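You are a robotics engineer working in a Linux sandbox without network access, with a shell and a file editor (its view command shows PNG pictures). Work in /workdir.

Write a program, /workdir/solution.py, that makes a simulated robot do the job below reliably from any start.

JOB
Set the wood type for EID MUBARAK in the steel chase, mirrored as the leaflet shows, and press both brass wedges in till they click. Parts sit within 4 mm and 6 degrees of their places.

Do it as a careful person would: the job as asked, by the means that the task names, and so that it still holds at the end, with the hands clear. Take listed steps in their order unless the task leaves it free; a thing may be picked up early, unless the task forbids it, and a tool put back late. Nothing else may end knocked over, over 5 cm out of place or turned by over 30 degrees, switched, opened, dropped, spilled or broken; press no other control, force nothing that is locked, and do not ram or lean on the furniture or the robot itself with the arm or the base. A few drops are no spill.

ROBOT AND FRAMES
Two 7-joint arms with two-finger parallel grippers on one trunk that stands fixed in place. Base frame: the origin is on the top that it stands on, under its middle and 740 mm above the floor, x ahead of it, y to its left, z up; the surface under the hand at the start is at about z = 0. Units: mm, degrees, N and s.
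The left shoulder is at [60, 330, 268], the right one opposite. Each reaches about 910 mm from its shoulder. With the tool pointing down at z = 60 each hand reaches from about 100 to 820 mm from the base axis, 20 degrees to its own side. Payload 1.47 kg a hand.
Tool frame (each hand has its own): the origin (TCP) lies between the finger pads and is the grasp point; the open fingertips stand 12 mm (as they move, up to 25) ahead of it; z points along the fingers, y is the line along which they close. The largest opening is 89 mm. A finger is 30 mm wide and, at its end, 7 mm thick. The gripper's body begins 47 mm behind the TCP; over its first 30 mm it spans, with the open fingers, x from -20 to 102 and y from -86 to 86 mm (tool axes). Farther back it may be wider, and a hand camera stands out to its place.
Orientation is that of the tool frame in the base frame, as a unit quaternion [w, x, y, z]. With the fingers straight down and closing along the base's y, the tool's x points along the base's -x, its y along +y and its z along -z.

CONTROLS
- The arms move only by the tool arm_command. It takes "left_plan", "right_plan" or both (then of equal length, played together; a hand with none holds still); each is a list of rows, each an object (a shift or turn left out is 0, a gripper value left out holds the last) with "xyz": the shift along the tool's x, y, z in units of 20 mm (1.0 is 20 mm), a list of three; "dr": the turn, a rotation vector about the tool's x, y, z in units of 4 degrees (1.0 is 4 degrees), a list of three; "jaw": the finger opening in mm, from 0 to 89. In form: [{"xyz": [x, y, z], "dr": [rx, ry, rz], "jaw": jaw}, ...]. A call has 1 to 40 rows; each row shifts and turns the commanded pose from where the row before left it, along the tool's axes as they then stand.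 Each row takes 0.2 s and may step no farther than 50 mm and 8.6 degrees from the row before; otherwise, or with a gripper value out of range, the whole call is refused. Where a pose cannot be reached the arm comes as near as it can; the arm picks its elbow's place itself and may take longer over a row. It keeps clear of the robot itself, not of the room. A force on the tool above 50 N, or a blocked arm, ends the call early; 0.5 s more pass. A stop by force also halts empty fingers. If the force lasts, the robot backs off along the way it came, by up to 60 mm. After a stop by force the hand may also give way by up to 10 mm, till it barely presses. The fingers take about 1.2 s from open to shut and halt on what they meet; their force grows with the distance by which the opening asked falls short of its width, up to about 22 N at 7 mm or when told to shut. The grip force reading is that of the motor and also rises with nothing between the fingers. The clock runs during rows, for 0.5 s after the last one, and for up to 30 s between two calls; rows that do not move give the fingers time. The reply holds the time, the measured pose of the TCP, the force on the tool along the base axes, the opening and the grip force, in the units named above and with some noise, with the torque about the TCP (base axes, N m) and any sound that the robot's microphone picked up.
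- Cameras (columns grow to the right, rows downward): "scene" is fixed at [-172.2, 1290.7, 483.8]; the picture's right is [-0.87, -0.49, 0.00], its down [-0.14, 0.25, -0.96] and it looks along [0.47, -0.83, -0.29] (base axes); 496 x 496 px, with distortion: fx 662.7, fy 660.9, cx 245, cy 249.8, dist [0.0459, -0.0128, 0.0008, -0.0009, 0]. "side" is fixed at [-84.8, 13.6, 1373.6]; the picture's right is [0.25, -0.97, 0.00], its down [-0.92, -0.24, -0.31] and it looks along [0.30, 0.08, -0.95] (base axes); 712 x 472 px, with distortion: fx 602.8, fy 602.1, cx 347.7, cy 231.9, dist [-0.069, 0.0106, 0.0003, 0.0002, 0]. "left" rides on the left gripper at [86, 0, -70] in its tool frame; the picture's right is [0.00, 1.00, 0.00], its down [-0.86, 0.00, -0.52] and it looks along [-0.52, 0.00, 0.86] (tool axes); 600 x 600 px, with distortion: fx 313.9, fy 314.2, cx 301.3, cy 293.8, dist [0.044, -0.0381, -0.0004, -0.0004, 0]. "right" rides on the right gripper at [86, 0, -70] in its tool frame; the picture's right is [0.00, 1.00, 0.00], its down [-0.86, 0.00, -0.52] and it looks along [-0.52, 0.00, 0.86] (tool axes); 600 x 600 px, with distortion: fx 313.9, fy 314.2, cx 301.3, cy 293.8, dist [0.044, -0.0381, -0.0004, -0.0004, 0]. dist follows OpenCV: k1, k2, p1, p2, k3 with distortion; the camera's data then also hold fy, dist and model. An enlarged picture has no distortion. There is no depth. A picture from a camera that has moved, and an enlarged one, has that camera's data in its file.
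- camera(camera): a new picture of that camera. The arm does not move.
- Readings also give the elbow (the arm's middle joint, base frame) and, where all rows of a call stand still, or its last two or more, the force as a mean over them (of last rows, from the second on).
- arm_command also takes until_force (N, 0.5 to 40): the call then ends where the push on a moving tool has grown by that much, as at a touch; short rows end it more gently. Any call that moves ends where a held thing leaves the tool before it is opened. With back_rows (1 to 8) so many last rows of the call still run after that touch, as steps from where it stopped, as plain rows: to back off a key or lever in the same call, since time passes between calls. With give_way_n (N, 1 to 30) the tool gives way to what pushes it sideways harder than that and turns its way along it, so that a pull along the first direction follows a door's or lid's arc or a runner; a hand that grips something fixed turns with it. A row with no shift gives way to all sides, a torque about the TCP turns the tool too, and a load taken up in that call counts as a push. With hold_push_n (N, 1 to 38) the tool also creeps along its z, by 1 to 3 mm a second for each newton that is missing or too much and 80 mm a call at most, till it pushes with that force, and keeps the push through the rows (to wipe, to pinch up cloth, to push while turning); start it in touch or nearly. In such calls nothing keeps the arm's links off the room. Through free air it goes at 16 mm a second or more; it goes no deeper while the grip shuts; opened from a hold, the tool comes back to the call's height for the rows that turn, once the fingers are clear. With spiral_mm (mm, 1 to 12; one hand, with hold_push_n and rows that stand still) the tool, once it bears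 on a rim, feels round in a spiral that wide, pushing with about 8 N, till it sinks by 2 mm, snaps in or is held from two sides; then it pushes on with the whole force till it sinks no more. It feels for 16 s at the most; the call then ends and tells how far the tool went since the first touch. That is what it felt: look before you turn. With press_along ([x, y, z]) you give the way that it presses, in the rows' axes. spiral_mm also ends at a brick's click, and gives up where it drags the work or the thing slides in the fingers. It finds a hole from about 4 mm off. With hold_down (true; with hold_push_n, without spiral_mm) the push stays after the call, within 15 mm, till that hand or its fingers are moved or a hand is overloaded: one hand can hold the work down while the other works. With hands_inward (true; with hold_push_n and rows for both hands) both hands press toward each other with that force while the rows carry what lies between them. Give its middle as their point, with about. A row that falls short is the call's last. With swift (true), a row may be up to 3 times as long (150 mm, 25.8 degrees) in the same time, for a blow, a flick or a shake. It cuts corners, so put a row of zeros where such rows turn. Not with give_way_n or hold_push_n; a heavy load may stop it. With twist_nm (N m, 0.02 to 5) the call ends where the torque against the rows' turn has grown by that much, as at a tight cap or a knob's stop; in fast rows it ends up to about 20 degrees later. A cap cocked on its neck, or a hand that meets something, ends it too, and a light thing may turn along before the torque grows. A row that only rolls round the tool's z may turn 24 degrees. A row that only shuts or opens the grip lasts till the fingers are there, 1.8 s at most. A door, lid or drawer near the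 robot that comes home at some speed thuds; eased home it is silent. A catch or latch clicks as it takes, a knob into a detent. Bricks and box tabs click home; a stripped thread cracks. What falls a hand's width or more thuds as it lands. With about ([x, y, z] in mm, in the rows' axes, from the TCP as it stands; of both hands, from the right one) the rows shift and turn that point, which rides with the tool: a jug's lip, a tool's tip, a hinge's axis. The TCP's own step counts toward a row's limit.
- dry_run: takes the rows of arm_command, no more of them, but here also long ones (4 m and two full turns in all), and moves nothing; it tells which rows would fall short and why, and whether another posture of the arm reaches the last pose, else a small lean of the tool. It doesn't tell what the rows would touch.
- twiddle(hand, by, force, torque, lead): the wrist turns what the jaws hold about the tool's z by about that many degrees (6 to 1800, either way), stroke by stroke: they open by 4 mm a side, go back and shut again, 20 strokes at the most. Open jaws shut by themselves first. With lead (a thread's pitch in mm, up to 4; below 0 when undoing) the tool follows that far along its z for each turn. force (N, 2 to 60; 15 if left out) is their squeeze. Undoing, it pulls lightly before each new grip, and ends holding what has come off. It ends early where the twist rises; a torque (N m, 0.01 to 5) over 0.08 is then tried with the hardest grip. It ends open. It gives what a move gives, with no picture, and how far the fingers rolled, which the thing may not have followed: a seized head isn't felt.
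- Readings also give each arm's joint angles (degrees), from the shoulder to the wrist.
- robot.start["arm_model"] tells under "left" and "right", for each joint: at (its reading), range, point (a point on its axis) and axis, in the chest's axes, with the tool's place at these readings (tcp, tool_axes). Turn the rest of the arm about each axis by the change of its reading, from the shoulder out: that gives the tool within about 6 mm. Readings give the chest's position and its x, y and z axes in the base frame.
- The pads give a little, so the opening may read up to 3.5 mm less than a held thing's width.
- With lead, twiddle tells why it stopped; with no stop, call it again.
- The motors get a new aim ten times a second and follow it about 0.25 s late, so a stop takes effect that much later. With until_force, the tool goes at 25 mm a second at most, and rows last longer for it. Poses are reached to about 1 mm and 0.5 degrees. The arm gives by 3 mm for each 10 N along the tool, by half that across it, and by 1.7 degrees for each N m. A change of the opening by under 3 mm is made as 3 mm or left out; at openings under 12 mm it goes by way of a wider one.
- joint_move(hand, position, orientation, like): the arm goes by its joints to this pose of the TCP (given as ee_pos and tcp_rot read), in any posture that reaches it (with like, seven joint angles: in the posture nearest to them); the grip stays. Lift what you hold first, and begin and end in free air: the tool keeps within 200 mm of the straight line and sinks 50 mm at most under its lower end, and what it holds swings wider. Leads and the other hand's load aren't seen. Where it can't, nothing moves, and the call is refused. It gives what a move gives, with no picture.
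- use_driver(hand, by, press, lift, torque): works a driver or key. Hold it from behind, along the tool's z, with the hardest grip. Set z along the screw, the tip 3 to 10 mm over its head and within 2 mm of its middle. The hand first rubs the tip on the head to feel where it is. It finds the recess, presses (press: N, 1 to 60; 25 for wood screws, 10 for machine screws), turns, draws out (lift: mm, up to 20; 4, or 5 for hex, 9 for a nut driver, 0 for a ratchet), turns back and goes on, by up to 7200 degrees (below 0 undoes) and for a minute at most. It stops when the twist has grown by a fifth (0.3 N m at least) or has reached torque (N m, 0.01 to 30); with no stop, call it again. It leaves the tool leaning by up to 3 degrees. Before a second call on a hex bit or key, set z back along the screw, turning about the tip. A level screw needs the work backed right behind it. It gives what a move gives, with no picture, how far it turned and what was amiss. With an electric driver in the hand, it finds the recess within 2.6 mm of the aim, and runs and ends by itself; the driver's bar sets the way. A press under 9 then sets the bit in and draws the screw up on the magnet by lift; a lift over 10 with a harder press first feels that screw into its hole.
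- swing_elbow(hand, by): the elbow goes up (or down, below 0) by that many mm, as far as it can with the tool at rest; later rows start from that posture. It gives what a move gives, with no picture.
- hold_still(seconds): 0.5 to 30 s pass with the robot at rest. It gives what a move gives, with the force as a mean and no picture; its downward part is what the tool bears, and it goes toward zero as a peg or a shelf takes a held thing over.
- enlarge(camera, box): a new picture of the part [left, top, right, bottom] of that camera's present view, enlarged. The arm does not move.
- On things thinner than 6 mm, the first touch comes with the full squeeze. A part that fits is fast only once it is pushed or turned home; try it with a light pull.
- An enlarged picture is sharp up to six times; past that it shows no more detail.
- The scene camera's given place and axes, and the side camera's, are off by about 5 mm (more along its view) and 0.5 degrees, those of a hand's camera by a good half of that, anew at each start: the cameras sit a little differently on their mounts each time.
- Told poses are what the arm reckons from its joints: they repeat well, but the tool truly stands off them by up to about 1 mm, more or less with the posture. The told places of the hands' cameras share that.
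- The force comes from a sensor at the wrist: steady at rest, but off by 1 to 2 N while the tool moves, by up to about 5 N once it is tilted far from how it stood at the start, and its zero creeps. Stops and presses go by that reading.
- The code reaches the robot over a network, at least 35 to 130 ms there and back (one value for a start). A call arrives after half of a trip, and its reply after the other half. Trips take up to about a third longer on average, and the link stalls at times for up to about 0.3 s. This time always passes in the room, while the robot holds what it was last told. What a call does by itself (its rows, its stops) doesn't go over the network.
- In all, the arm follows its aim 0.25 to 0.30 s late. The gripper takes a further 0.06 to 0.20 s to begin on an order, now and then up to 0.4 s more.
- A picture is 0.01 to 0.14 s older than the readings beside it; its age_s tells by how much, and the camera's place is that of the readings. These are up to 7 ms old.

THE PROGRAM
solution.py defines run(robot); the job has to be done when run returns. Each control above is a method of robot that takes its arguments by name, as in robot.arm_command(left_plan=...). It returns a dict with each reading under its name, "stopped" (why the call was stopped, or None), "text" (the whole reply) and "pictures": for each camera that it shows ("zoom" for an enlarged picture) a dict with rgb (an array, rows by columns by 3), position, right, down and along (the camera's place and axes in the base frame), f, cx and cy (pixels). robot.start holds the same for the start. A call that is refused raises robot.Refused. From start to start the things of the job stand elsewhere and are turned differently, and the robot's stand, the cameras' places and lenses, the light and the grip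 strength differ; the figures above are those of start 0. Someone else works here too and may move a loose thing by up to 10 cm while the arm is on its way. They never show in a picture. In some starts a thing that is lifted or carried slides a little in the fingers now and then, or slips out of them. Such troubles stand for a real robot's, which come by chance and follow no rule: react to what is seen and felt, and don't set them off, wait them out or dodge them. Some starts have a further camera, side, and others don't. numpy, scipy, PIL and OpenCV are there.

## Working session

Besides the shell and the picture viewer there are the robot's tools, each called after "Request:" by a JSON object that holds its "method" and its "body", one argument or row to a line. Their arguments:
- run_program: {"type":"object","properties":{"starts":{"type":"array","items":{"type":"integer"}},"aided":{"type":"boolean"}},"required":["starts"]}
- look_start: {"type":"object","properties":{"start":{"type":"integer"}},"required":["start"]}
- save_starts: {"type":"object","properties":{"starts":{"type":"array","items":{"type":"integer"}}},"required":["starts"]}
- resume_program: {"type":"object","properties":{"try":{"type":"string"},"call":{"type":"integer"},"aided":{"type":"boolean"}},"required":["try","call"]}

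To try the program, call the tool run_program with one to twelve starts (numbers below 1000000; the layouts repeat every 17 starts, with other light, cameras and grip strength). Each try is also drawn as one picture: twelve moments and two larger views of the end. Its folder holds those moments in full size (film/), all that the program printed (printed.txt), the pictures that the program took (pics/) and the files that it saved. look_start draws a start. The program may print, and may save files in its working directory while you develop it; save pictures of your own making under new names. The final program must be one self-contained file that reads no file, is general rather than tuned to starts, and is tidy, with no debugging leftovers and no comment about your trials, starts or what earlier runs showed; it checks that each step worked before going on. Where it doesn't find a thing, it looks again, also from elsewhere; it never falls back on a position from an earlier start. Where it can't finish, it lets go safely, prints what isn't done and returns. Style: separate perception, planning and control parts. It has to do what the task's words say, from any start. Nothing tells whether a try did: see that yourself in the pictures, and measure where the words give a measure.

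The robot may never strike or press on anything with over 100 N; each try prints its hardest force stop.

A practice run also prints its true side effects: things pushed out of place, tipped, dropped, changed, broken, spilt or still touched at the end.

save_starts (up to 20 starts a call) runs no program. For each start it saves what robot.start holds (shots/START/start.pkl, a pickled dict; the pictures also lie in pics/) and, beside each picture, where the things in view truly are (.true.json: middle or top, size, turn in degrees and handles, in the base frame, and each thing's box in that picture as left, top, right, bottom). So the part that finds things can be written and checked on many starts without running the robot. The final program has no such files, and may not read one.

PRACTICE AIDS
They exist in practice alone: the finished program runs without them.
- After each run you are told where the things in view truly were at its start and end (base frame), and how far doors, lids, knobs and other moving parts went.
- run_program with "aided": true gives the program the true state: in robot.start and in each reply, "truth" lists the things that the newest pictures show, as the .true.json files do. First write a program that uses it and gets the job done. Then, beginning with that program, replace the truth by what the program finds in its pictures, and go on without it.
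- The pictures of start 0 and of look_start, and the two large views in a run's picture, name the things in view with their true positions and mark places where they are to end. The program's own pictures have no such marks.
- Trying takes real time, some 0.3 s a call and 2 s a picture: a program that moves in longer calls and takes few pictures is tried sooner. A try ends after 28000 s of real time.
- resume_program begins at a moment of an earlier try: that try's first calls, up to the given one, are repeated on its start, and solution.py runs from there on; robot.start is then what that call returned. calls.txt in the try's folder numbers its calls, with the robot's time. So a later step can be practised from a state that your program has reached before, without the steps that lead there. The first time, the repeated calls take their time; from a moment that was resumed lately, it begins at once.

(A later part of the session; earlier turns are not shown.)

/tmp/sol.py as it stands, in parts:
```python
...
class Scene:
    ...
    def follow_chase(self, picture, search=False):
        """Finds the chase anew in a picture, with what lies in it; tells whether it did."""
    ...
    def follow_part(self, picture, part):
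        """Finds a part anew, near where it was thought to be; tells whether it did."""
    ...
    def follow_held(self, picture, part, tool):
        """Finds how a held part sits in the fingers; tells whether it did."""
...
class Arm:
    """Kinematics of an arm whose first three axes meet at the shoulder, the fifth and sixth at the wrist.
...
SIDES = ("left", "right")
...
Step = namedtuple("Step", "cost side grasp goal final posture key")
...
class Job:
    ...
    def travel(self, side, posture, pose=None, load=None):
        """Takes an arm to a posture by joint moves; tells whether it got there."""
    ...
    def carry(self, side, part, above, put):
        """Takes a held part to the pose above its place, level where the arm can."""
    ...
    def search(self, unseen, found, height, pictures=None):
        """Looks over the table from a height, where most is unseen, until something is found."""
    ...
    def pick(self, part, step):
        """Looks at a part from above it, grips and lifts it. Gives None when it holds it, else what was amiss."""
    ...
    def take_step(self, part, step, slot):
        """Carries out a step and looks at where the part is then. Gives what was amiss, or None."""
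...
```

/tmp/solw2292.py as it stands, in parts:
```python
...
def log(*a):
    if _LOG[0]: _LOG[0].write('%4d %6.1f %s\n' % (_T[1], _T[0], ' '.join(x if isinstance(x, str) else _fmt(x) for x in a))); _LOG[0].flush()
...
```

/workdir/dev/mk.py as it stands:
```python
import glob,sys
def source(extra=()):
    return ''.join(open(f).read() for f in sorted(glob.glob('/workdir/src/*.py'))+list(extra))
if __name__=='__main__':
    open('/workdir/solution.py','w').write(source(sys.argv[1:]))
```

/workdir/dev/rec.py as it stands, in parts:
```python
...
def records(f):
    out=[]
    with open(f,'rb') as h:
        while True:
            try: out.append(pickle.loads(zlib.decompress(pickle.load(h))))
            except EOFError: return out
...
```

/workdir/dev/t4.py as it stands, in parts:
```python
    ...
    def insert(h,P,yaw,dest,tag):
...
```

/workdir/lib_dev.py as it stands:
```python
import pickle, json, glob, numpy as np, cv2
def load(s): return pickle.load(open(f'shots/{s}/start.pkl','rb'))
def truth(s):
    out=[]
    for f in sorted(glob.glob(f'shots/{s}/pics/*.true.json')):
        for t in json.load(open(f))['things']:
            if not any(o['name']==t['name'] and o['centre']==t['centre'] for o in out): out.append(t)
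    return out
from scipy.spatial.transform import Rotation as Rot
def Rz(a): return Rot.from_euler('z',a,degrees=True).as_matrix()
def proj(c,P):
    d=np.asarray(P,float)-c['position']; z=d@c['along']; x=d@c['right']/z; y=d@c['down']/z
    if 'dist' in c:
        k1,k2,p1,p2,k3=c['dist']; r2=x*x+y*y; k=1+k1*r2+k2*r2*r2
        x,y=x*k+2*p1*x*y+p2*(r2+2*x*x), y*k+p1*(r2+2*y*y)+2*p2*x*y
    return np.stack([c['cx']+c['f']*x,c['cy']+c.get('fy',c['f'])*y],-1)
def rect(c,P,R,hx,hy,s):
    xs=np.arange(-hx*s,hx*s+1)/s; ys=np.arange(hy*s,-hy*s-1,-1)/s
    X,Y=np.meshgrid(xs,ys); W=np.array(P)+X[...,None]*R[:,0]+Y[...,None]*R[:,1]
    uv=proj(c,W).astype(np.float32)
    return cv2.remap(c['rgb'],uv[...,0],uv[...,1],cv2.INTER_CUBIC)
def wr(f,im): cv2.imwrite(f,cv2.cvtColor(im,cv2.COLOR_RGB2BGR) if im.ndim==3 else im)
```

View /workdir/runs/012_start5/film.png

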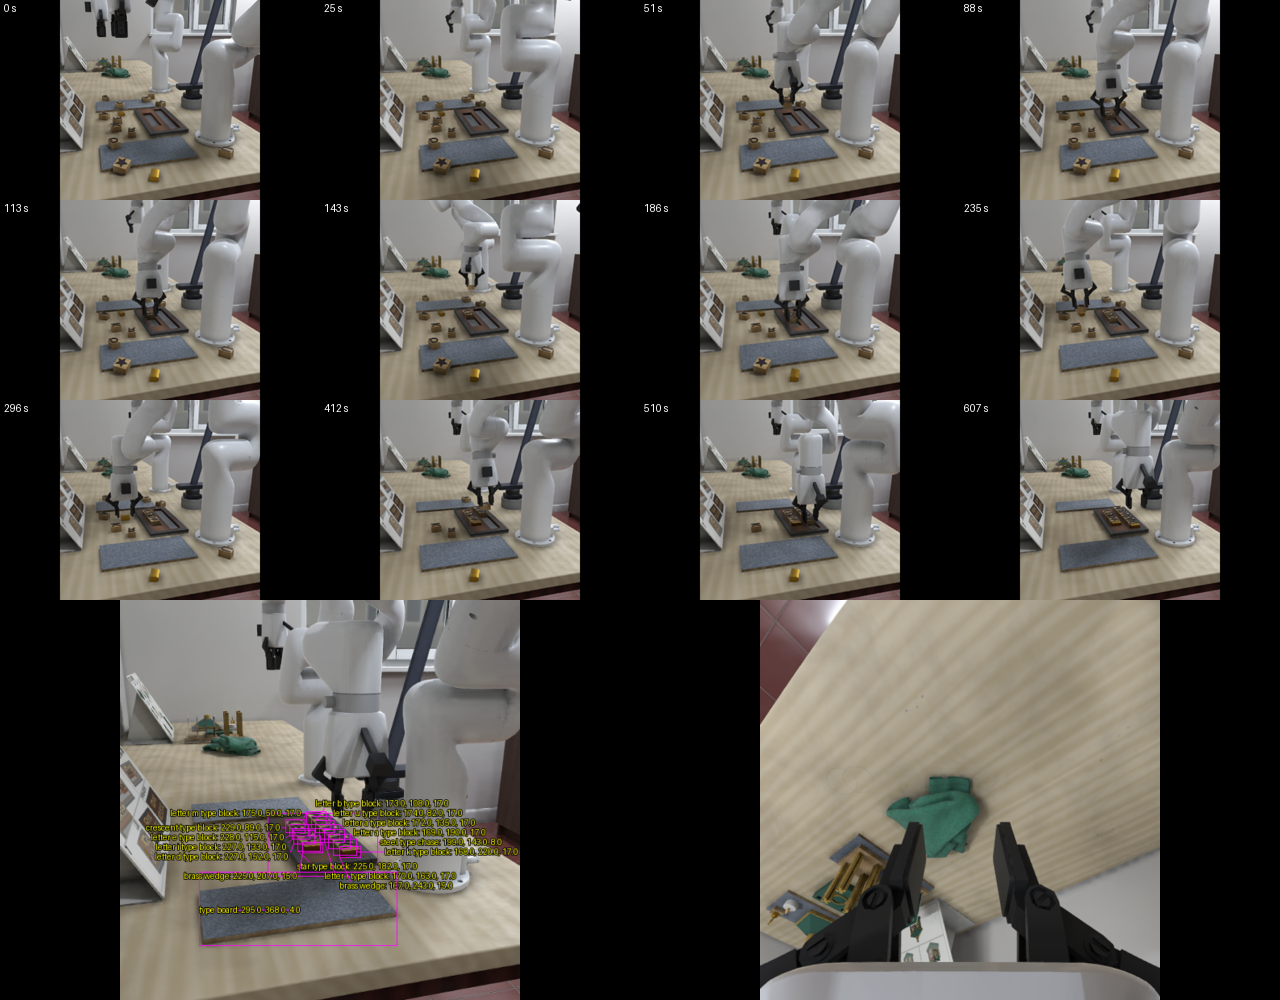

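```bash
cd /workdir && cat > dev/lg.sh <<'EOF'
#!/bin/bash
# lg.sh run from-pattern [n] : high level log
grep -v "      \. \|identify pic.*None\|follow_chase pic =>\|follow_part\|< travel\|< carry\|< sits\|> take_step" runs/$1/log.txt | awk -v p="$2" 'f||$0~p{f=1;print}' | head -${3:-60} | sed 's/Step(.*goal ([^)]*))/S/2; s/  */ /g; s/\[0\.[0-9]s\]//' | cut -c1-${4:-200}
EOF
chmod +x dev/lg.sh; dev/lg.sh 012_start3 "fill slot:K" 400 230 | awk '/> fill slot:wedge/{f=1} f' | head -70
```

```text
 279 402.1 > fill slot:wedge
 279 402.1 < misfit wedge?(211.5 -63.1 7.2 yaw -142.4 tilt 90.0) slot:wedge => [[160.6, -92.1, -9.0] 109.63]  
 279 402.1 > study_wedge wedge?(211.5 -63.1 7.2 yaw -142.4 tilt 90.0)
 281 404.1 < find_taper pic wedge(212.3 -62.3 7.2 yaw 132.2 tilt 90.0) => None  
 281 404.1 < study_wedge wedge(212.3 -62.3 7.2 yaw 132.2 tilt 90.0) => None [1.1s] 
 281 404.1 < next_step wedge(212.3 -62.3 7.2 yaw 132.2 tilt 90.0) (299.1 100.1 14.9 yaw -88.4 tilt 0.4) [] => Step(22.2 left (1, 60, 0) final=False g=[23.5 0. 18.2] open 47 goal (176.0 -80.0 10.5 yaw 61.7 tilt 0.0)) [1.6s] 
 288 418.3 < pick wedge(213.3 -61.0 56.3 yaw -131.5 tilt 90.0) Step(22.2 left (1, 60, 0) final=False g=[23.5 0. 18.2] open 47 goal (176.0 -80.0 10.5 yaw 61.7 tilt 0.0)) => None  
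 291 421.6 < follow_held pic wedge(176.3 -79.6 54.0 yaw 61.9 tilt 0.4) (187.3 -59.0 72.4 yaw -118.1 tilt 120.1) => True  
 292 425.2 < put wedge(176.0 -80.0 9.5 yaw 61.7 tilt 0.0) Step(22.2 left (1, 60, 0) final=False g=[23.5 0. 18.2] open 47 goal (176.0 -80.0 10.5 yaw 61.7 tilt 0.0)) slot:wedge => True  
 295 428.2 < identify pic True [176.0, -79.6, 11.0] => wedge?(176.4 -79.6 12.8 yaw -118.4 tilt 165.5)  
 295 428.2 < take_step wedge(176.0 -80.0 9.5 yaw 61.7 tilt 0.0) Step(22.2 left (1, 60, 0) final=False g=[23.5 0. 18.2] open 47 goal (176.0 -80.0 10.5 yaw 61.7 tilt 0.0)) slot:wedge => None [1.1s] 
 295 428.2 < misfit wedge?(176.4 -79.6 12.8 yaw -118.4 tilt 165.5) slot:wedge => [[176.2, -127.7, -3.6] 165.87]  
 295 428.2 > study_wedge wedge?(176.4 -79.6 12.8 yaw -118.4 tilt 165.5)
 297 432.1 < find_taper pic wedge(176.2 -77.8 12.7 yaw 62.0 tilt 6.5) => None  
 297 432.1 < study_wedge wedge(176.2 -77.8 12.7 yaw 62.0 tilt 6.5) => None [1.0s] 
 297 432.1 < next_step wedge(176.2 -77.8 12.7 yaw 62.0 tilt 6.5) (299.1 100.1 14.9 yaw -88.4 tilt 0.4) [] => Step(9.8 left (1, 0, 0) final=True g=[-9. 0. 27.4] open 47 goal (299.1 100.1 14.9 yaw -88.4 tilt 0.4))  
 304 443.3 < pick wedge(176.5 -77.6 59.2 yaw 61.9 tilt 0.0) Step(9.8 left (1, 0, 0) final=True g=[-9. 0. 27.4] open 47 goal (299.1 100.1 14.9 yaw -88.4 tilt 0.4)) => None  
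 307 449.5 < follow_held pic wedge(298.8 99.9 59.2 yaw -88.5 tilt 0.3) (298.6 109.3 86.4 yaw 91.5 tilt 179.4) => True  
 308 452.9 < put wedge(299.0 99.7 15.9 yaw -88.5 tilt 0.4) Step(9.8 left (1, 0, 0) final=True g=[-9. 0. 27.4] open 47 goal (299.1 100.1 14.9 yaw -88.4 tilt 0.4)) slot:wedge => True  
 311 455.2 < take_step wedge(297.8 104.9 25.1 yaw -88.5 tilt 0.0) Step(9.8 left (1, 0, 0) final=True g=[-9. 0. 27.4] open 47 goal (299.1 100.1 14.9 yaw -88.4 tilt 0.4)) slot:wedge => None  
 311 455.2 < misfit wedge(297.8 104.9 25.1 yaw -88.5 tilt 0.0) slot:wedge => [[-4.9, -1.1, 10.3] 0.52]  
 311 455.2 < next_step wedge(297.8 104.9 25.1 yaw -88.5 tilt 0.0) (299.1 100.0 14.8 yaw -88.3 tilt 0.5) [] => Step(3.2 left (1, 0, 0) final=True g=[-9. 0. 27.4] open 47 goal (299.1 100.0 14.8 yaw -88.3 tilt 0.5))  
 319 464.7 < pick wedge(298.1 104.5 25.2 yaw -88.1 tilt 0.0) Step(3.2 left (1, 0, 0) final=True g=[-9. 0. 27.4] open 47 goal (299.1 100.0 14.8 yaw -88.3 tilt 0.5)) => missed  
 319 464.7 < take_step wedge(298.1 104.5 25.2 yaw -88.1 tilt 0.0) Step(3.2 left (1, 0, 0) final=True g=[-9. 0. 27.4] open 47 goal (299.1 100.0 14.8 yaw -88.3 tilt 0.5)) slot:wedge => missed  
 319 464.7 < misfit wedge(298.1 104.5 25.2 yaw -88.1 tilt 0.0) slot:wedge => [[-4.8, -1.0, 10.0] 0.46]  
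 319 464.7 < next_step wedge(298.1 104.5 25.2 yaw -88.1 tilt 0.0) (299.2 99.7 15.1 yaw -88.1 tilt 0.5) [] => Step(3.2 left (1, 0, 0) final=True g=[-9. 0. 27.4] open 47 goal (299.2 99.7 15.1 yaw -88.1 tilt 0.5))  
 326 473.1 < pick wedge(297.8 104.2 25.3 yaw -88.5 tilt 0.0) Step(3.2 left (1, 0, 0) final=True g=[-9. 0. 27.4] open 47 goal (299.2 99.7 15.1 yaw -88.1 tilt 0.5)) => missed  
 326 473.1 < take_step wedge(297.8 104.2 25.3 yaw -88.5 tilt 0.0) Step(3.2 left (1, 0, 0) final=True g=[-9. 0. 27.4] open 47 goal (299.2 99.7 15.1 yaw -88.1 tilt 0.5)) slot:wedge => missed  
 326 473.1 < misfit wedge(297.8 104.2 25.3 yaw -88.5 tilt 0.0) slot:wedge => [[-4.8, -1.1, 9.7] 0.69]  
 326 473.1 < next_step wedge(297.8 104.2 25.3 yaw -88.5 tilt 0.0) (299.0 99.5 15.5 yaw -88.1 tilt 0.6) [] => Step(3.2 left (1, 0, 0) final=True g=[-9. 0. 27.4] open 47 goal (299.0 99.5 15.5 yaw -88.1 tilt 0.6))  
 333 481.4 < pick wedge(297.9 104.3 25.2 yaw -88.3 tilt 0.0) Step(3.2 left (1, 0, 0) final=True g=[-9. 0. 27.4] open 47 goal (299.0 99.5 15.5 yaw -88.1 tilt 0.6)) => missed  
 333 481.4 < take_step wedge(297.9 104.3 25.2 yaw -88.3 tilt 0.0) Step(3.2 left (1, 0, 0) final=True g=[-9. 0. 27.4] open 47 goal (299.0 99.5 15.5 yaw -88.1 tilt 0.6)) slot:wedge => missed  
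 333 481.4 < misfit wedge(297.9 104.3 25.2 yaw -88.3 tilt 0.0) slot:wedge => [[-5.0, -1.3, 9.5] 0.89]  
 333 481.4 < next_step wedge(297.9 104.3 25.2 yaw -88.3 tilt 0.0) (299.3 99.3 15.6 yaw -88.2 tilt 0.9) [] => Step(3.1 left (1, 0, 0) final=True g=[-9. 0. 27.4] open 47 goal (299.3 99.3 15.6 yaw -88.2 tilt 0.9))  
 340 489.6 < pick wedge(298.1 104.5 25.2 yaw -88.7 tilt 0.0) Step(3.1 left (1, 0, 0) final=True g=[-9. 0. 27.4] open 47 goal (299.3 99.3 15.6 yaw -88.2 tilt 0.9)) => missed  
 340 489.6 < take_step wedge(298.1 104.5 25.2 yaw -88.7 tilt 0.0) Step(3.1 left (1, 0, 0) final=True g=[-9. 0. 27.4] open 47 goal (299.3 99.3 15.6 yaw -88.2 tilt 0.9)) slot:wedge => missed  
 340 489.6 < misfit wedge(298.1 104.5 25.2 yaw -88.7 tilt 0.0) slot:wedge => [[-5.1, -1.4, 9.5] 1.12]  
 340 489.6 < next_step wedge(298.1 104.5 25.2 yaw -88.7 tilt 0.0) (299.5 99.4 15.7 yaw -88.2 tilt 1.0) [] => Step(3.2 left (1, 0, 0) final=True g=[-9. 0. 27.4] open 47 goal (299.5 99.4 15.7 yaw -88.2 tilt 1.0))  
 347 497.9 < pick wedge(298.2 104.5 25.2 yaw -88.8 tilt 0.0) Step(3.2 left (1, 0, 0) final=True g=[-9. 0. 27.4] open 47 goal (299.5 99.4 15.7 yaw -88.2 tilt 1.0)) => missed  
 347 497.9 < take_step wedge(298.2 104.5 25.2 yaw -88.8 tilt 0.0) Step(3.2 left (1, 0, 0) final=True g=[-9. 0. 27.4] open 47 goal (299.5 99.4 15.7 yaw -88.2 tilt 1.0)) slot:wedge => missed  
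 347 497.9 < misfit wedge(298.2 104.5 25.2 yaw -88.8 tilt 0.0) slot:wedge => [[-5.0, -1.4, 9.3] 1.20]  
 347 497.9 < next_step wedge(298.2 104.5 25.2 yaw -88.8 tilt 0.0) (299.6 99.5 15.9 yaw -88.2 tilt 1.1) [] => Step(3.2 left (1, 0, 0) final=True g=[-9. 0. 27.4] open 47 goal (299.6 99.5 15.9 yaw -88.2 tilt 1.1))  
 354 506.4 < pick wedge(298.2 104.4 25.2 yaw -88.5 tilt 0.0) Step(3.2 left (1, 0, 0) final=True g=[-9. 0. 27.4] open 47 goal (299.6 99.5 15.9 yaw -88.2 tilt 1.1)) => missed  
 354 506.4 < take_step wedge(298.2 104.4 25.2 yaw -88.5 tilt 0.0) Step(3.2 left (1, 0, 0) final=True g=[-9. 0. 27.4] open 47 goal (299.6 99.5 15.9 yaw -88.2 tilt 1.1)) slot:wedge => missed  
 354 506.4 < misfit wedge(298.2 104.4 25.2 yaw -88.5 tilt 0.0) slot:wedge => [[-5.0, -1.3, 9.3] 1.14]  
 354 506.4 < next_step wedge(298.2 104.4 25.2 yaw -88.5 tilt 0.0) (299.5 99.4 15.9 yaw -88.2 tilt 1.1) [] => Step(3.2 left (1, 0, 0) final=True g=[-9. 0. 27.4] open 47 goal (299.5 99.4 15.9 yaw -88.2 tilt 1.1))  
 361 515.2 < pick wedge(298.4 104.2 25.2 yaw -88.5 tilt 0.0) Step(3.2 left (1, 0, 0) final=True g=[-9. 0. 27.4] open 47 goal (299.5 99.4 15.9 yaw -88.2 tilt 1.1)) => missed  
 361 515.2 < take_step wedge(298.4 104.2 25.2 yaw -88.5 tilt 0.0) Step(3.2 left (1, 0, 0) final=True g=[-9. 0. 27.4] open 47 goal (299.5 99.4 15.9 yaw -88.2 tilt 1.1)) slot:wedge => missed  
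 361 515.2 < misfit wedge(298.4 104.2 25.2 yaw -88.5 tilt 0.0) slot:wedge => [[-4.8, -1.3, 9.2] 1.15]  
 361 515.2 < next_step wedge(298.4 104.2 25.2 yaw -88.5 tilt 0.0) (299.7 99.4 16.0 yaw -88.2 tilt 1.1) [] => Step(3.2 left (1, 0, 0) final=True g=[-9. 0. 27.4] open 47 goal (299.7 99.4 16.0 yaw -88.2 tilt 1.1))  
 368 523.7 < pick wedge(298.0 104.3 25.2 yaw -88.6 tilt 0.0) Step(3.2 left (1, 0, 0) final=True g=[-9. 0. 27.4] open 47 goal (299.7 99.4 16.0 yaw -88.2 tilt 1.1)) => missed  
 368 523.7 < take_step wedge(298.0 104.3 25.2 yaw -88.6 tilt 0.0) Step(3.2 left (1, 0, 0) final=True g=[-9. 0. 27.4] open 47 goal (299.7 99.4 16.0 yaw -88.2 tilt 1.1)) slot:wedge => missed  
 368 523.7 < misfit wedge(298.0 104.3 25.2 yaw -88.6 tilt 0.0) slot:wedge => [[-4.9, -1.5, 9.2] 1.18]  
 368 523.7 < next_step wedge(298.0 104.3 25.2 yaw -88.6 tilt 0.0) (299.5 99.4 16.0 yaw -88.2 tilt 1.1) [] => Step(3.2 left (1, 0, 0) final=True g=[-9. 0. 27.4] open 47 goal (299.5 99.4 16.0 yaw -88.2 tilt 1.1))  
 375 532.0 < pick wedge(297.8 104.6 25.2 yaw -88.5 tilt 0.0) Step(3.2 left (1, 0, 0) final=True g=[-9. 0. 27.4] open 47 goal (299.5 99.4 16.0 yaw -88.2 tilt 1.1)) => missed  
 375 532.0 < take_step wedge(297.8 104.6 25.2 yaw -88.5 tilt 0.0) Step(3.2 left (1, 0, 0) final=True g=[-9. 0. 27.4] open 47 goal (299.5 99.4 16.0 yaw -88.2 tilt 1.1)) slot:wedge => missed  
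 375 532.0 < misfit wedge(297.8 104.6 25.2 yaw -88.5 tilt 0.0) slot:wedge => [[-5.0, -1.5, 9.3] 1.19]  
 375 532.0 < next_step wedge(297.8 104.6 25.2 yaw -88.5 tilt 0.0) (299.3 99.6 15.9 yaw -88.2 tilt 1.2) [] => Step(3.3 left (1, 0, 0) final=True g=[-9. 0. 27.4] open 47 goal (299.3 99.6 15.9 yaw -88.2 tilt 1.2))  
 382 540.2 < pick wedge(298.1 104.6 25.2 yaw -88.6 tilt 0.0) Step(3.3 left (1, 0, 0) final=True g=[-9. 0. 27.4] open 47 goal (299.3 99.6 15.9 yaw -88.2 tilt 1.2)) => missed  
 382 540.2 < take_step wedge(298.1 104.6 25.2 yaw -88.6 tilt 0.0) Step(3.3 left (1, 0, 0) final=True g=[-9. 0. 27.4] open 47 goal (299.3 99.6 15.9 yaw -88.2 tilt 1.2)) slot:wedge => missed  
 382 540.2 < misfit wedge(298.1 104.6 25.2 yaw -88.6 tilt 0.0) slot:wedge => [[-5.0, -1.4, 9.3] 1.22]  
 382 540.2 < next_step wedge(298.1 104.6 25.2 yaw -88.6 tilt 0.0) (299.5 99.6 15.9 yaw -88.2 tilt 1.1) [] => Step(3.2 left (1, 0, 0) final=True g=[-9. 0. 27.4] open 47 goal (299.5 99.6 15.9 yaw -88.2 tilt 1.1))  
 389 548.7 < pick wedge(298.2 104.5 25.2 yaw -88.6 tilt 0.0) Step(3.2 left (1, 0, 0) final=True g=[-9. 0. 27.4] open 47 goal (299.5 99.6 15.9 yaw -88.2 tilt 1.1)) => missed  
 389 548.7 < take_step wedge(298.2 104.5 25.2 yaw -88.6 tilt 0.0) Step(3.2 left (1, 0, 0) final=True g=[-9. 0. 27.4] open 47 goal (299.5 99.6 15.9 yaw -88.2 tilt 1.1)) slot:wedge => missed  
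 389 548.7 < misfit wedge(298.2 104.5 25.2 yaw -88.6 tilt 0.0) slot:wedge => [[-4.9, -1.4, 9.0] 1.15]  
 389 548.7 < next_step wedge(298.2 104.5 25.2 yaw -88.6 tilt 0.0) (299.5 99.6 16.2 yaw -88.2 tilt 1.1) [] => Step(3.2 left (1, 0, 0) final=True g=[-9. 0. 27.4] open 47 goal (299.5 99.6 16.2 yaw -88.2 tilt 1.1))  
 396 557.0 < pick wedge(297.9 104.3 25.1 yaw -88.6 tilt 0.0) Step(3.2 left (1, 0, 0) final=True g=[-9. 0. 27.4] open 47 goal (299.5 99.6 16.2 yaw -88.2 tilt 1.1)) => missed  
 396 557.0 < take_step wedge(297.9 104.3 25.1 yaw -88.6 tilt 0.0) Step(3.2 left (1, 0, 0) final=True g=[-9. 0. 27.4] open 47 goal (299.5 99.6 16.2 yaw -88.2 tilt 1.1)) slot:wedge => missed  
```

```bash
cd /workdir && cat > dev/lg.py <<'EOF'
import sys,re
# lg.py run [pattern] [n] : compact high level log
run=sys.argv[1]; pat=sys.argv[2] if len(sys.argv)>2 else ''; n=int(sys.argv[3]) if len(sys.argv)>3 else 40; low='low' in sys.argv
f=run if '/' in run else '/workdir/runs/%s/log.txt'%run
on=False; out=[]
for l in open(f):
    if not on and not (re.search(pat,l) if not pat.isdigit() else l.split()[0].isdigit() and int(l.split()[0])>=int(pat)): continue
    on=True
    if not low and re.search(r'      \. (?!.*(STOP|HEARD|dry))|identify pic.*None|follow_chase pic =>|follow_part.*True|< travel.*True|< carry.*True|< sits|> take_step|< study_w|< pick.*None|< put .*True|< fill|< take_step.*None|follow_held.*True|follow_chase.*True',l): continue
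    if 'next_step' in l: l=re.sub(r'next_step (\S+\(.*?\)) \(.*?\) ',r'next_step \1 ',l)
    else: l=re.sub(r'Step\(.*goal \([^)]*\)\)','S',l)
    l=re.sub(r' q \[.*?\]','',l) if 'q' not in sys.argv else l
    l=re.sub(r'\[[01]\.\ds\]| pic| slot:\w+(?= =>)|yaw |tilt |\.0\b','',l); l=re.sub(r' +',' ',l).strip()
    out.append(l[:190])
print('\n'.join(out[:n]))
EOF
python3 dev/lg.py 012_start0 "> fill slot:wedge" 48; echo; python3 dev/lg.py 012_start2 "> fill slot:wedge" 36
```

```text
147 200.3 > fill slot:wedge
147 200.3 < misfit wedge?(459.4 255.5 7.3 179.5 90) => [[260.9, -12, -8.1] 91.45]
147 200.3 > study_wedge wedge?(459.4 255.5 7.3 179.5 90)
149 203.7 < find_taper wedge(458.2 256.8 7.5 -69.3 90) => None
149 203.7 < next_step wedge(458.2 256.8 7.5 -69.3 90) [] => Step(3.7 left (1, 90, 0) final=False g=[27.4 0. 0. ] open 47 goal (368 80 7.5 79.3 90))
163 224.2 < misfit wedge(367.9 80.4 7.1 -101.5 90) => [[157.1, -180.6, -7.7] 91.41]
163 224.2 < next_step wedge(367.9 80.4 7.1 -101.5 90) [] => Step(19.3 left (1, 60, 0) final=False g=[23.5 0. 18.2] open 47 goal (368 80 10.5 -154 0))
177 245.3 < misfit wedge(368.2 79.9 10.2 -154.4 0) => [[157.3, -181, -4.6] 21.45]
177 245.3 < next_step wedge(368.2 79.9 10.2 -154.4 0) [] => Step(13 left (1, 0, 0) final=True g=[-8. 0. 27.4] open 47 goal (198.2 249.1 15.6 4.1 0.3))
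185 257.8 REFUSED joint_move it found no way there; nothing moved
186 260.2 REFUSED joint_move it found no way there; nothing moved
194 271.2 < follow_part wedge(200.4 248.7 16.2 4.2 0.4) => False
194 271.2 < identify False [214, 184, 26] => I(198 193.1 28.2 94.2 37)
194 271.2 < misfit wedge?(341.6 525.1 9.5 -100 100.9) => [[161.2, 265.3, -7.6] 120.03]
194 271.2 > study_wedge wedge?(341.6 525.1 9.5 -100 100.9)
197 276.8 < find_taper wedge(340.3 527.2 7.5 -29.6 90) => None
197 276.8 < next_step wedge(340.3 527.2 7.5 -29.6 90) [] => Step(4 left (2, 255, 0) final=False g=[27. -7.2 0. ] open 34 goal (224 0 7.5 30.7 90)) [4.0s]
208 297.5 . arm left n=14 [229, -4.8, 42.5] o=20.4 F [0.2, 0.7, 0.3] STOP stopped in row 13 (left hand): the force on the tool changed by as much as was asked; the commanded pose now l
213 302.7 . arm left n=14 [228.4, -6.7, 42.4] o=20.4 F [-0.1, 0.8, 0.4] STOP stopped in row 13 (left hand): the force on the tool changed by as much as was asked; the commanded pose now l
218 307.9 . arm left n=14 [229, -5.5, 42.3] o=20.4 F [0.4, 0.6, 0.1] STOP stopped in row 13 (left hand): the force on the tool changed by as much as was asked; the commanded pose now l
223 313.2 . arm left n=14 [228.7, -7, 41.9] o=20.4 F [-0.6, 0.9, 0.5] STOP stopped in row 14 (left hand): the force on the tool changed by as much as was asked; the commanded pose now l
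228 318.4 . arm left n=14 [229.4, -6.1, 42] o=20.4 F [-0.3, 0.1, 0.2] STOP stopped in row 13 (left hand): the force on the tool changed by as much as was asked; the commanded pose now l
233 323.7 . arm left n=14 [228.1, -5, 42] o=20.4 F [-0.1, 0.5, 0.4] STOP stopped in row 14 (left hand): the force on the tool changed by as much as was asked; the commanded pose now l
234 324.5 < put wedge(223.3 0.8 51.5 178.3 90.1) S => False
234 324.5 > put_aside wedge(223.3 0.8 51.5 178.3 90.1) S
237 328 . arm left n=10 [228.8, -5.4, 42] o=20.4 F [0, 0.3, 1.1] STOP stopped in row 10 (left hand): the force on the tool changed by as much as was asked; the commanded pose now l
237 328 < put_aside wedge(224 0.4 14.5 178.3 90.1) S => None
240 330.3 < take_step wedge(224.1 -0.6 15.2 -170.6 90) S => unreachable
240 330.3 < misfit wedge(224.1 -0.6 15.2 -170.6 90) => [[6.6, -251.7, 1.9] 95.72]
240 330.3 < next_step wedge(224.1 -0.6 15.2 -170.6 90) [[left [2 255 0] False]] => Step(16.3 left (1, 60, 0) final=False g=[21.2 0. 18. ] open 47 goal (224 0 10.5 41.4 0))
250 345.2 < follow_held wedge(224.8 -0.3 54.3 41.3 0.1) (240.8 13.8 72.3 -138.8 119.9) => False
251 348.7 . arm left n=14 [240.5, 14.2, 35.4] o=33.6 F [-0.6, -0.1, 0.3] STOP stopped in row 13 (left hand): the force on the tool changed by as much as was asked; the commanded pose now l
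255 350.4 < follow_held wedge(223.4 -0 54.3 41.7 0) (239.3 14.1 72.3 -138.3 120) => False
256 354 . arm left n=14 [240.5, 14.4, 35.6] o=33.6 F [0.4, 0.1, 0.3] STOP stopped in row 14 (left hand): the force on the tool changed by as much as was asked; the commanded pose now l
260 355.7 < follow_held wedge(223.1 0.6 54.2 41.1 0.1) (239.1 14.5 72.3 -138.9 120) => False
261 359.2 . arm left n=14 [240.1, 14.4, 35.8] o=33.6 F [0.3, 0.2, 0.7] STOP stopped in row 13 (left hand): the force on the tool changed by as much as was asked; the commanded pose now l
265 361 < follow_held wedge(224.2 -0 54 41.2 0.4) (240.3 14 71.9 -138.5 119.6) => False
266 364.5 . arm left n=14 [239.8, 14.1, 35.2] o=33.6 F [0, -0.5, 0.4] STOP stopped in row 14 (left hand): the force on the tool changed by as much as was asked; the commanded pose now l
270 366.2 < follow_held wedge(223.5 0.6 54.8 41.2 0.2) (239.5 14.5 72.9 -138.7 120.2) => False
271 369.8 . arm left n=14 [240.4, 14.3, 35.6] o=33.6 F [0, -0.2, 0.6] STOP stopped in row 14 (left hand): the force on the tool changed by as much as was asked; the commanded pose now l
275 371.5 < follow_held wedge(224.2 0.5 53.8 41.3 0.1) (240.1 14.5 71.9 -138.6 120.1) => False
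276 374.9 . arm left n=14 [240.8, 14, 35.4] o=33.6 F [0.5, -0.3, 0.4] STOP stopped in row 13 (left hand): the force on the tool changed by as much as was asked; the commanded pose now l
277 375.9 < put wedge(225 -0.2 54.5 41.8 0.2) S => False
277 375.9 > put_aside wedge(225 -0.2 54.5 41.8 0.2) S
280 379.5 . arm left n=10 [239.8, 14.6, 35.4] o=33.6 F [0.4, 0.3, 0] STOP stopped in row 10 (left hand): the force on the tool changed by as much as was asked; the commanded pose now l
280 379.5 < put_aside wedge(223.9 0.4 17.5 41.7 0.3) S => None
283 381.9 < follow_part wedge(223.9 0.4 17.5 41.7 0.3) => False
283 381.9 < identify True [220.9, -2.3, 11] => wedge?(222.9 -1.4 19.9 41.6 13.5)

171 245.3 > fill slot:wedge
171 245.3 < misfit wedge?(227.2 244.4 9.5 -43.1 100.9) => [[-150, -233.5, -3.7] 112.20]
171 245.3 > study_wedge wedge?(227.2 244.4 9.5 -43.1 100.9)
173 248.3 < find_taper wedge(225.7 241.2 15.2 21.5 90) => None
173 248.3 < next_step wedge(225.7 241.2 15.2 21.5 90) [] => Step(6.8 left (1, 105, 1) final=False g=[26.5 0. -7.1] open 47 goal (256 128 7.5 -157 90)) [3.0s]
184 269.5 . arm left n=14 [256.8, 122, 33.7] o=33.5 F [0.2, -0.2, 0.2] STOP stopped in row 14 (left hand): the force on the tool changed by as much as was asked; the commanded pose now l
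187 272 < misfit wedge(256.2 128.2 7.2 89.5 90) => [[-43.4, -178.9, -5.8] 91.65]
187 272 < next_step wedge(256.2 128.2 7.2 89.5 90) [] => Step(24.9 left (1, 30, 1) final=False g=[20.8 0. 22. ] open 47 goal (256 128 10.5 -45 0))
187 272 < travel left [-103.6, 77.3, 74.7, 154.5, 144.3, -33.6, 102.9] (248.9 212.2 64 -85 120) => False
187 272 <k wedge(256.2 128.2 7.2 89.5 90) S => unreachable
187 272 < take_step wedge(256.2 128.2 7.2 89.5 90) S => unreachable
187 272 < misfit wedge(256.2 128.2 7.2 89.5 90) => [[-43.4, -178.9, -5.8] 91.65]
187 272 < next_step wedge(256.2 128.2 7.2 89.5 90) [[left [1 30 1] False]] => Step(25 left (1, 60, 0) final=False g=[23.5 0. 18.2] open 47 goal (256 128 10.5 -125 0))
196 287.9 REFUSED joint_move it found no way there; nothing moved
196 287.9 REFUSED joint_move it found no way there; nothing moved
196 287.9 REFUSED joint_move it found no way there; nothing moved
196 287.9 REFUSED joint_move it found no way there; nothing moved
196 287.9 REFUSED joint_move it found no way there; nothing moved
196 287.9 < travel left [139.8, 25.1, -59.6, 138.6, -22.2, 72.7, 144.4] (242.5 108.8 97.7 55 120) [(-4 0 29.4 180 120) [7.5, 17, 10.5]] => False
196 287.9 REFUSED joint_move it found no way there; nothing moved
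196 287.9 REFUSED joint_move it found no way there; nothing moved
196 287.9 REFUSED joint_move it found no way there; nothing moved
196 287.9 REFUSED joint_move it found no way there; nothing moved
196 287.9 REFUSED joint_move it found no way there; nothing moved
196 287.9 < travel left [112.6, 15.5, -32.4, 137.5, -32.2, 78.4, 154] (242.5 108.8 97.7 55 120) [(-4 0 29.4 180 120) [7.5, 17, 10.5]] => False
196 287.9 REFUSED joint_move it found no way there; nothing moved
196 287.9 REFUSED joint_move it found no way there; nothing moved
196 287.9 REFUSED joint_move it found no way there; nothing moved
196 287.9 REFUSED joint_move it found no way there; nothing moved
196 287.9 REFUSED joint_move it found no way there; nothing moved
196 287.9 < travel left [85.5, 13.4, -5, 136.9, -37, 82.2, 158.7] (242.5 108.8 97.7 55 120) [(-4 0 29.4 180 120) [7.5, 17, 10.5]] => False
196 287.9 < carry left wedge(256.8 124.7 81.3 111.9 90) (242.5 108.8 72.7 55 120) (242.5 108.8 28.7 55 120) => False
196 287.9 < put wedge(256.8 124.7 81.3 111.9 90) S => False
196 287.9 > put_aside wedge(256.8 124.7 81.3 111.9 90) S
199 294.7 . arm left n=10 [254.4, 129.3, 31.4] o=33.5 F [0, 0.5, 0.3] STOP stopped in row 10 (left hand): the force on the tool changed by as much as was asked; the commanded pose now l
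199 294.7 < put_aside wedge(256.1 111.2 8 98.1 90.1) S => None
```

```bash
cd /workdir && grep -c "=> lost\|=> elsewhere" runs/012*/log.txt; grep -h "=> lost\|=> elsewhere\|HEARD" runs/012*/log.txt | grep -v take_step | cut -c1-130 | head -20; cat dev/rec.py | head -30; cat > /tmp/r.py <<'EOF'
import sys; sys.path.insert(0,'/workdir/dev')
from rec import *
from common import *
import glob
for run in sorted(glob.glob('/workdir/runs/012*')):
    q={}; prev=None
    for i,(name,k,r) in enumerate(records(run+'/rec.pkl' )):
        if name=='start': arms={s:Arm(r,s) for s in SIDES}; print(run, arms['left'].limits.tolist())
        if isinstance(r,dict) and 'left_joint angles' in r: q={s:r[s+'_joint angles'] for s in SIDES}; pos={s:r[s+'_ee_pos'] for s in SIDES}
        if isinstance(r,str):
            h=k['hand']
            if prev!=q[h]: print(' from',h,np.round(q[h]).astype(int),pos[h]); prev=q[h]; c=0
            c+=1
            if c<7: print('    to',np.round(k['like']).astype(int),np.round(k['position']),r[:60])
EOF
python3 /tmp/r.py
```

```text
runs/012_start0/log.txt:0
runs/012_start2/log.txt:0
runs/012_start3/log.txt:2
runs/012_start5/log.txt:0
 389  514.4       . arm left n=13  [197.5, 248.1, 65.8] o=33.6 F [-0.3, 0.3, -0.9] q [76, -72, -71, 172, -54, 80, -110] STOP stopp
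 146  213.4       . arm left n=18  [356.1, 72.1, 50.2] o=0.0 F [0.1, 0.5, 1.2] q [72, 6, -30, 145, 6, 30, 128] STOP stopped in row
 230  335.8     < pick R(437.8 89.0 11.6 yaw -172.3 tilt 0.0) Step(4.6 left (1, 0, 0) final=True g=[-4.   0.  26.4] open 47 goal (
 226  322.5       . arm left n=18  [225.1, 214.2, 49.9] o=0.0 F [-0.1, 0.7, 2.1] q [-59, -28, 77, 158, -133, -38, -112] STOP stopp
 437  606.0       . arm left n=18  [167.1, 251.3, 50.0] o=0.0 F [-0.5, -0.5, 1.1] q [100, -25, -46, 169, 147, -33, -3] STOP stoppe
import pickle,zlib
def records(f):
    out=[]
    with open(f,'rb') as h:
        while True:
            try: out.append(pickle.loads(zlib.decompress(pickle.load(h))))
            except EOFError: return out
def shots(f):
    """(call number, side, shot, last readings) of a recording"""
    out=[]; n=0
    for name,k,r in records(f):
        if isinstance(r,str): continue
        if name=='start':
            last=r; out+=[(0,s,r['pictures'][s],r) for s in('left','right')]; continue
        n+=1
        if name in('camera','enlarge'):
            if k['camera'] in('left','right'): out.append((n,k['camera'],list(r['pictures'].values())[0],last))
        elif 't' in r and name!='dry_run': last=r
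    return out
/workdir/runs/012_start0 [[-175.0, -116.0, -175.0, -3.0, -175.0, -95.0, -175.0], [175.0, 118.0, 175.0, 181.0, 175.0, 178.0, 175.0]]
 from left [ 70  -3 -32 141  -2  42  65] [375.2, 83.0, 111.9]
    to [ 96 -36 -43 162 148 -50  84] [190. 248. 112.] it found no way there; nothing moved
 from left [ 81 -13 -32 105  61   2  41] [521.4, -55.4, 626.7]
    to [ 96 -36 -43 162 148 -50  84] [190. 248. 112.] it found no way there; nothing moved
 from left [ 80 -18 -23 145  47  22  17] [304.1, -80.8, 246.9]
    to [122 -62 -71 155 135 -71 -83] [196. 248. 114.] it found no way there; nothing moved
 from left [ 89 -29 -34 147  70  -1  -8] [386.3, -29.7, 302.5]
    to [122 -62 -71 155 135 -71 -83] [196. 248. 114.] it found no way there; nothing moved
    to [106 -45 -53 151 102 -36 -46] [392. 117. 203.] it found no way there; nothing moved
 from left [ 92 -34 -40 150  83 -15 -22] [417.4, 43.9, 275.1]
    to [122 -62 -71 155 135 -71 -83] [196. 248. 114.] it found no way there; nothing moved
    to [107 -48 -55 153 109 -43 -53] [365. 152. 172.] it found no way there; nothing moved
    to [ 83 -87 -63 168 -48  96  78] [196. 248. 114.] it found no way there; nothing moved
 from left [122 -16 -58 147 -21  44  85] [216.2, -0.3, 111.6]
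    to [ 99 -37 -45 162 147 -51 -93] [190. 247. 112.] it found no way there; nothing moved
 from left [115 -20 -53 151  25  20  38] [220.7, -76.5, 167.4]
    to [ 99 -37 -45 162 147 -51 -93] [190. 247. 112.] it found no way there; nothing moved
 from left [110 -24 -50 154  57   3   4] [294.1, -58.9, 189.2]
    to [ 99 -37 -45 162 147 -51 -93] [190. 247. 112.] it found no way there; nothing moved
 from left [109 -29 -51 157  74 -12 -16] [336.4, 3.7, 174.5]
    to [ 99 -37 -45 162 147 -51 -93] [190. 247. 112.] it found no way there; nothing moved
 from left [ 82 -30 -25 159 112 -27 -53] [346.8, 136.7, 174.6]
    to [ 40  -9  25 149   6  40  65] [216.  -0. 106.] it found no way there; nothing moved
    to [ 61 -20   0 154  59   6   6] [315. -43. 220.] it found no way there; nothing moved
 from left [ 75 -25 -16 156  86 -12 -25] [364.0, 33.8, 224.9]
    to [ 40  -9  25 149   6  40  65] [216.  -0. 106.] it found no way there; nothing moved
/workdir/runs/012_start2 [[-175.0, -116.0, -175.0, -3.0, -175.0, -95.0, -175.0], [175.0, 118.0, 175.0, 181.0, 175.0, 178.0, 175.0]]
 from left [ -51  -40   30  138   31   87 -122] [359.1, 330.7, 278.8]
    to [ 52  26  23  80  -6  62 -16] [ 271. -285.  279.] it found no way there; nothing moved
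 from left [-22 -23  26 124  21  80 -95] [419.7, 228.5, 311.8]
    to [ 52  26  23  80  -6  62 -16] [ 271. -285.  279.] it found no way there; nothing moved
 from left [ -3 -11  25 113  14  76 -75] [446.1, 119.0, 322.6]
    to [ 52  26  23  80  -6  62 -16] [ 271. -285.  279.] it found no way there; nothing moved
 from left [  2  -2  33 104   9  73 -60] [444.2, 20.8, 322.8]
    to [ 52  26  23  80  -6  62 -16] [ 271. -285.  279.] it found no way there; nothing moved
 from right [ -17   -9  -34  114 -135  -23  -62] [474.9, -662.9, 377.6]
    to [  -3   32  -55  147 -144  -69  -19] [ 189. -360.   91.] it found no way there; nothing moved
 from right [ -20    2  -32  122 -137  -34  -51] [435.9, -594.1, 218.5]
    to [  -3   32  -55  147 -144  -69  -19] [ 189. -360.   91.] it found no way there; nothing moved
 from right [ -20    8  -33  129 -140  -42  -42] [378.4, -531.1, 136.1]
    to [  -3   32  -55  147 -144  -69  -19] [ 189. -360.   91.] it found no way there; nothing moved
 from right [ -12   20  -43  138 -142  -55  -30] [274.8, -436.0, 78.4]
    to [  -3   32  -55  147 -144  -69  -19] [ 189. -360.   91.] it found no way there; nothing moved
 from right [  -4    5  -47  133 -156  -65  -11] [275.2, -435.4, 167.8]
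    to [  -3   32  -55  147 -144  -69  -19] [ 189. -360.   91.] it found no way there; nothing moved
 from right [-25 -11 -16 134 -70  12  -8] [487.1, -673.6, 308.1]
    to [-95 -27  50 164  34  84   0] [ 189. -360.   91.] it found no way there; nothing moved
 from right [-41 -15  -1 141 -45  30  -5] [387.4, -678.7, 240.5]
    to [-95 -27  50 164  34  84   0] [ 189. -360.   91.] it found no way there; nothing moved
 from right [-53 -20   6 138 -17  58  -3] [286.3, -647.5, 240.3]
    to [-95 -27  50 164  34  84   0] [ 189. -360.   91.] it found no way there; nothing moved
 from right [-61 -22  15 144  -5  64  -1] [257.0, -578.4, 185.7]
    to [-95 -27  50 164  34  84   0] [ 189. -360.   91.] it found no way there; nothing moved
 from right [-68 -23  23 149   4  69  -1] [234.6, -522.6, 151.8]
    to [-95 -27  50 164  34  84   0] [ 189. -360.   91.] it found no way there; nothing moved
 from left [113 -65 -64 163 113 -45  17] [255.8, 143.0, 105.4]
    to [ 83 -11 -66 120  38  29  92] [609. 141. 339.] it found no way there; nothing moved
    to [ 147  -11 -102  120   61   37   71] [ 421. -130.  293.] it found no way there; nothing moved
    to [123 -13 -72 132  20   1  49] [ 460. -103.  314.] it found no way there; nothing moved
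    to [124 -21 -90 114  39  53 100] [468. -36. 332.] it found no way there; nothing moved
    to [126  -4 -75 132  26  51  92] [280. -53. 163.] it found no way there; nothing moved
    to [113 -25 -48 150  40  17  86] [218. -99. 215.] it found no way there; nothing moved
/workdir/runs/012_start3 [[-175.0, -116.0, -175.0, -3.0, -175.0, -95.0, -175.0], [175.0, 118.0, 175.0, 181.0, 175.0, 178.0, 175.0]]
/workdir/runs/012_start5 [[-175.0, -116.0, -175.0, -3.0, -175.0, -95.0, -175.0], [175.0, 118.0, 175.0, 181.0, 175.0, 178.0, 175.0]]
 from right [ 22 -29 -23 142  75  16 -43] [551.6, -340.4, 366.6]
    to [127 -33 -49 160 147 -49  40] [ 145. -183.  110.] it found no way there; nothing moved
 from right [ 48 -30 -29 146  94  -1 -23] [521.7, -236.2, 305.4]
    to [127 -33 -49 160 147 -49  40] [ 145. -183.  110.] it found no way there; nothing moved
 from right [ 87 -31 -38 153 121 -24   8] [363.2, -132.1, 177.2]
    to [127 -33 -49 160 147 -49  40] [ 145. -183.  110.] it found no way there; nothing moved
 from right [ 96 -31 -40 154 129 -30  15] [307.6, -127.8, 150.2]
    to [127 -33 -49 160 147 -49  40] [ 145. -183.  110.] it found no way there; nothing moved
 from right [112 -33 -44 157 137 -40  28] [221.6, -142.9, 121.3]
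    to [127 -33 -49 160 147 -49  40] [ 145. -183.  110.] it found no way there; nothing moved
 from right [ 138  -43  -54  161  138  -56 -127] [146.2, -183.6, 112.1]
    to [105  18 -36 118  14  47 149] [226. 149. 112.] it found no way there; nothing moved
 from right [127 -26 -47 150 109 -29 -60] [254.6, 8.7, 173.7]
    to [105  18 -36 118  14  47 149] [226. 149. 112.] it found no way there; nothing moved
    to [110   7 -39 126  38  28  97] [207. 202. 184.] it found no way there; nothing moved
 from left [ 48 -21 -14 151 -43  18 -55] [426.8, 66.5, 228.3]
    to [ -52  -42   63  156 -135  -57 -114] [225. 216. 112.] it found no way there; nothing moved
 from left [ 23 -26   6 152 -66   0 -70] [428.8, 49.3, 294.5]
    to [ -52  -42   63  156 -135  -57 -114] [225. 216. 112.] it found no way there; nothing moved
 from left [  5 -30  19 153 -84 -14 -80] [399.2, 43.8, 287.1]
    to [ -52  -42   63  156 -135  -57 -114] [225. 216. 112.] it found no way there; nothing moved
 from left [ 96   7 -24 130   4  44  -1] [194.3, -101.4, 114.1]
    to [132 -46 -55 162 136 -59  26] [169. 199. 114.] it found no way there; nothing moved
 from left [107  -7 -33 138  36  18   6] [198.1, -168.3, 216.2]
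    to [132 -46 -55 162 136 -59  26] [169. 199. 114.] it found no way there; nothing moved
 from left [114 -17 -39 144  62  -1  10] [253.5, -142.8, 258.2]
    to [132 -46 -55 162 136 -59  26] [169. 199. 114.] it found no way there; nothing moved
 from left [116 -24 -41 149  76 -15  18] [288.9, -82.7, 240.5]
    to [132 -46 -55 162 136 -59  26] [169. 199. 114.] it found no way there; nothing moved
 from left [ 72  -6 -33 144  -5  42 102] [356.5, 86.7, 111.3]
    to [ 97 -41 -39 166 149 -52  -2] [167. 252. 111.] it found no way there; nothing moved
 from left [ 75 -18 -20 139  23  42  75] [263.7, -63.5, 243.8]
    to [ 97 -41 -39 166 149 -52  -2] [167. 252. 111.] it found no way there; nothing moved
 from left [ 78 -23 -22 146  56  19  55] [308.6, -79.1, 285.6]
    to [ 97 -41 -39 166 149 -52  -2] [167. 252. 111.] it found no way there; nothing moved
 from left [ 85 -28 -28 151  79   0  40] [352.6, -26.6, 269.7]
    to [ 97 -41 -39 166 149 -52  -2] [167. 252. 111.] it found no way there; nothing moved
```

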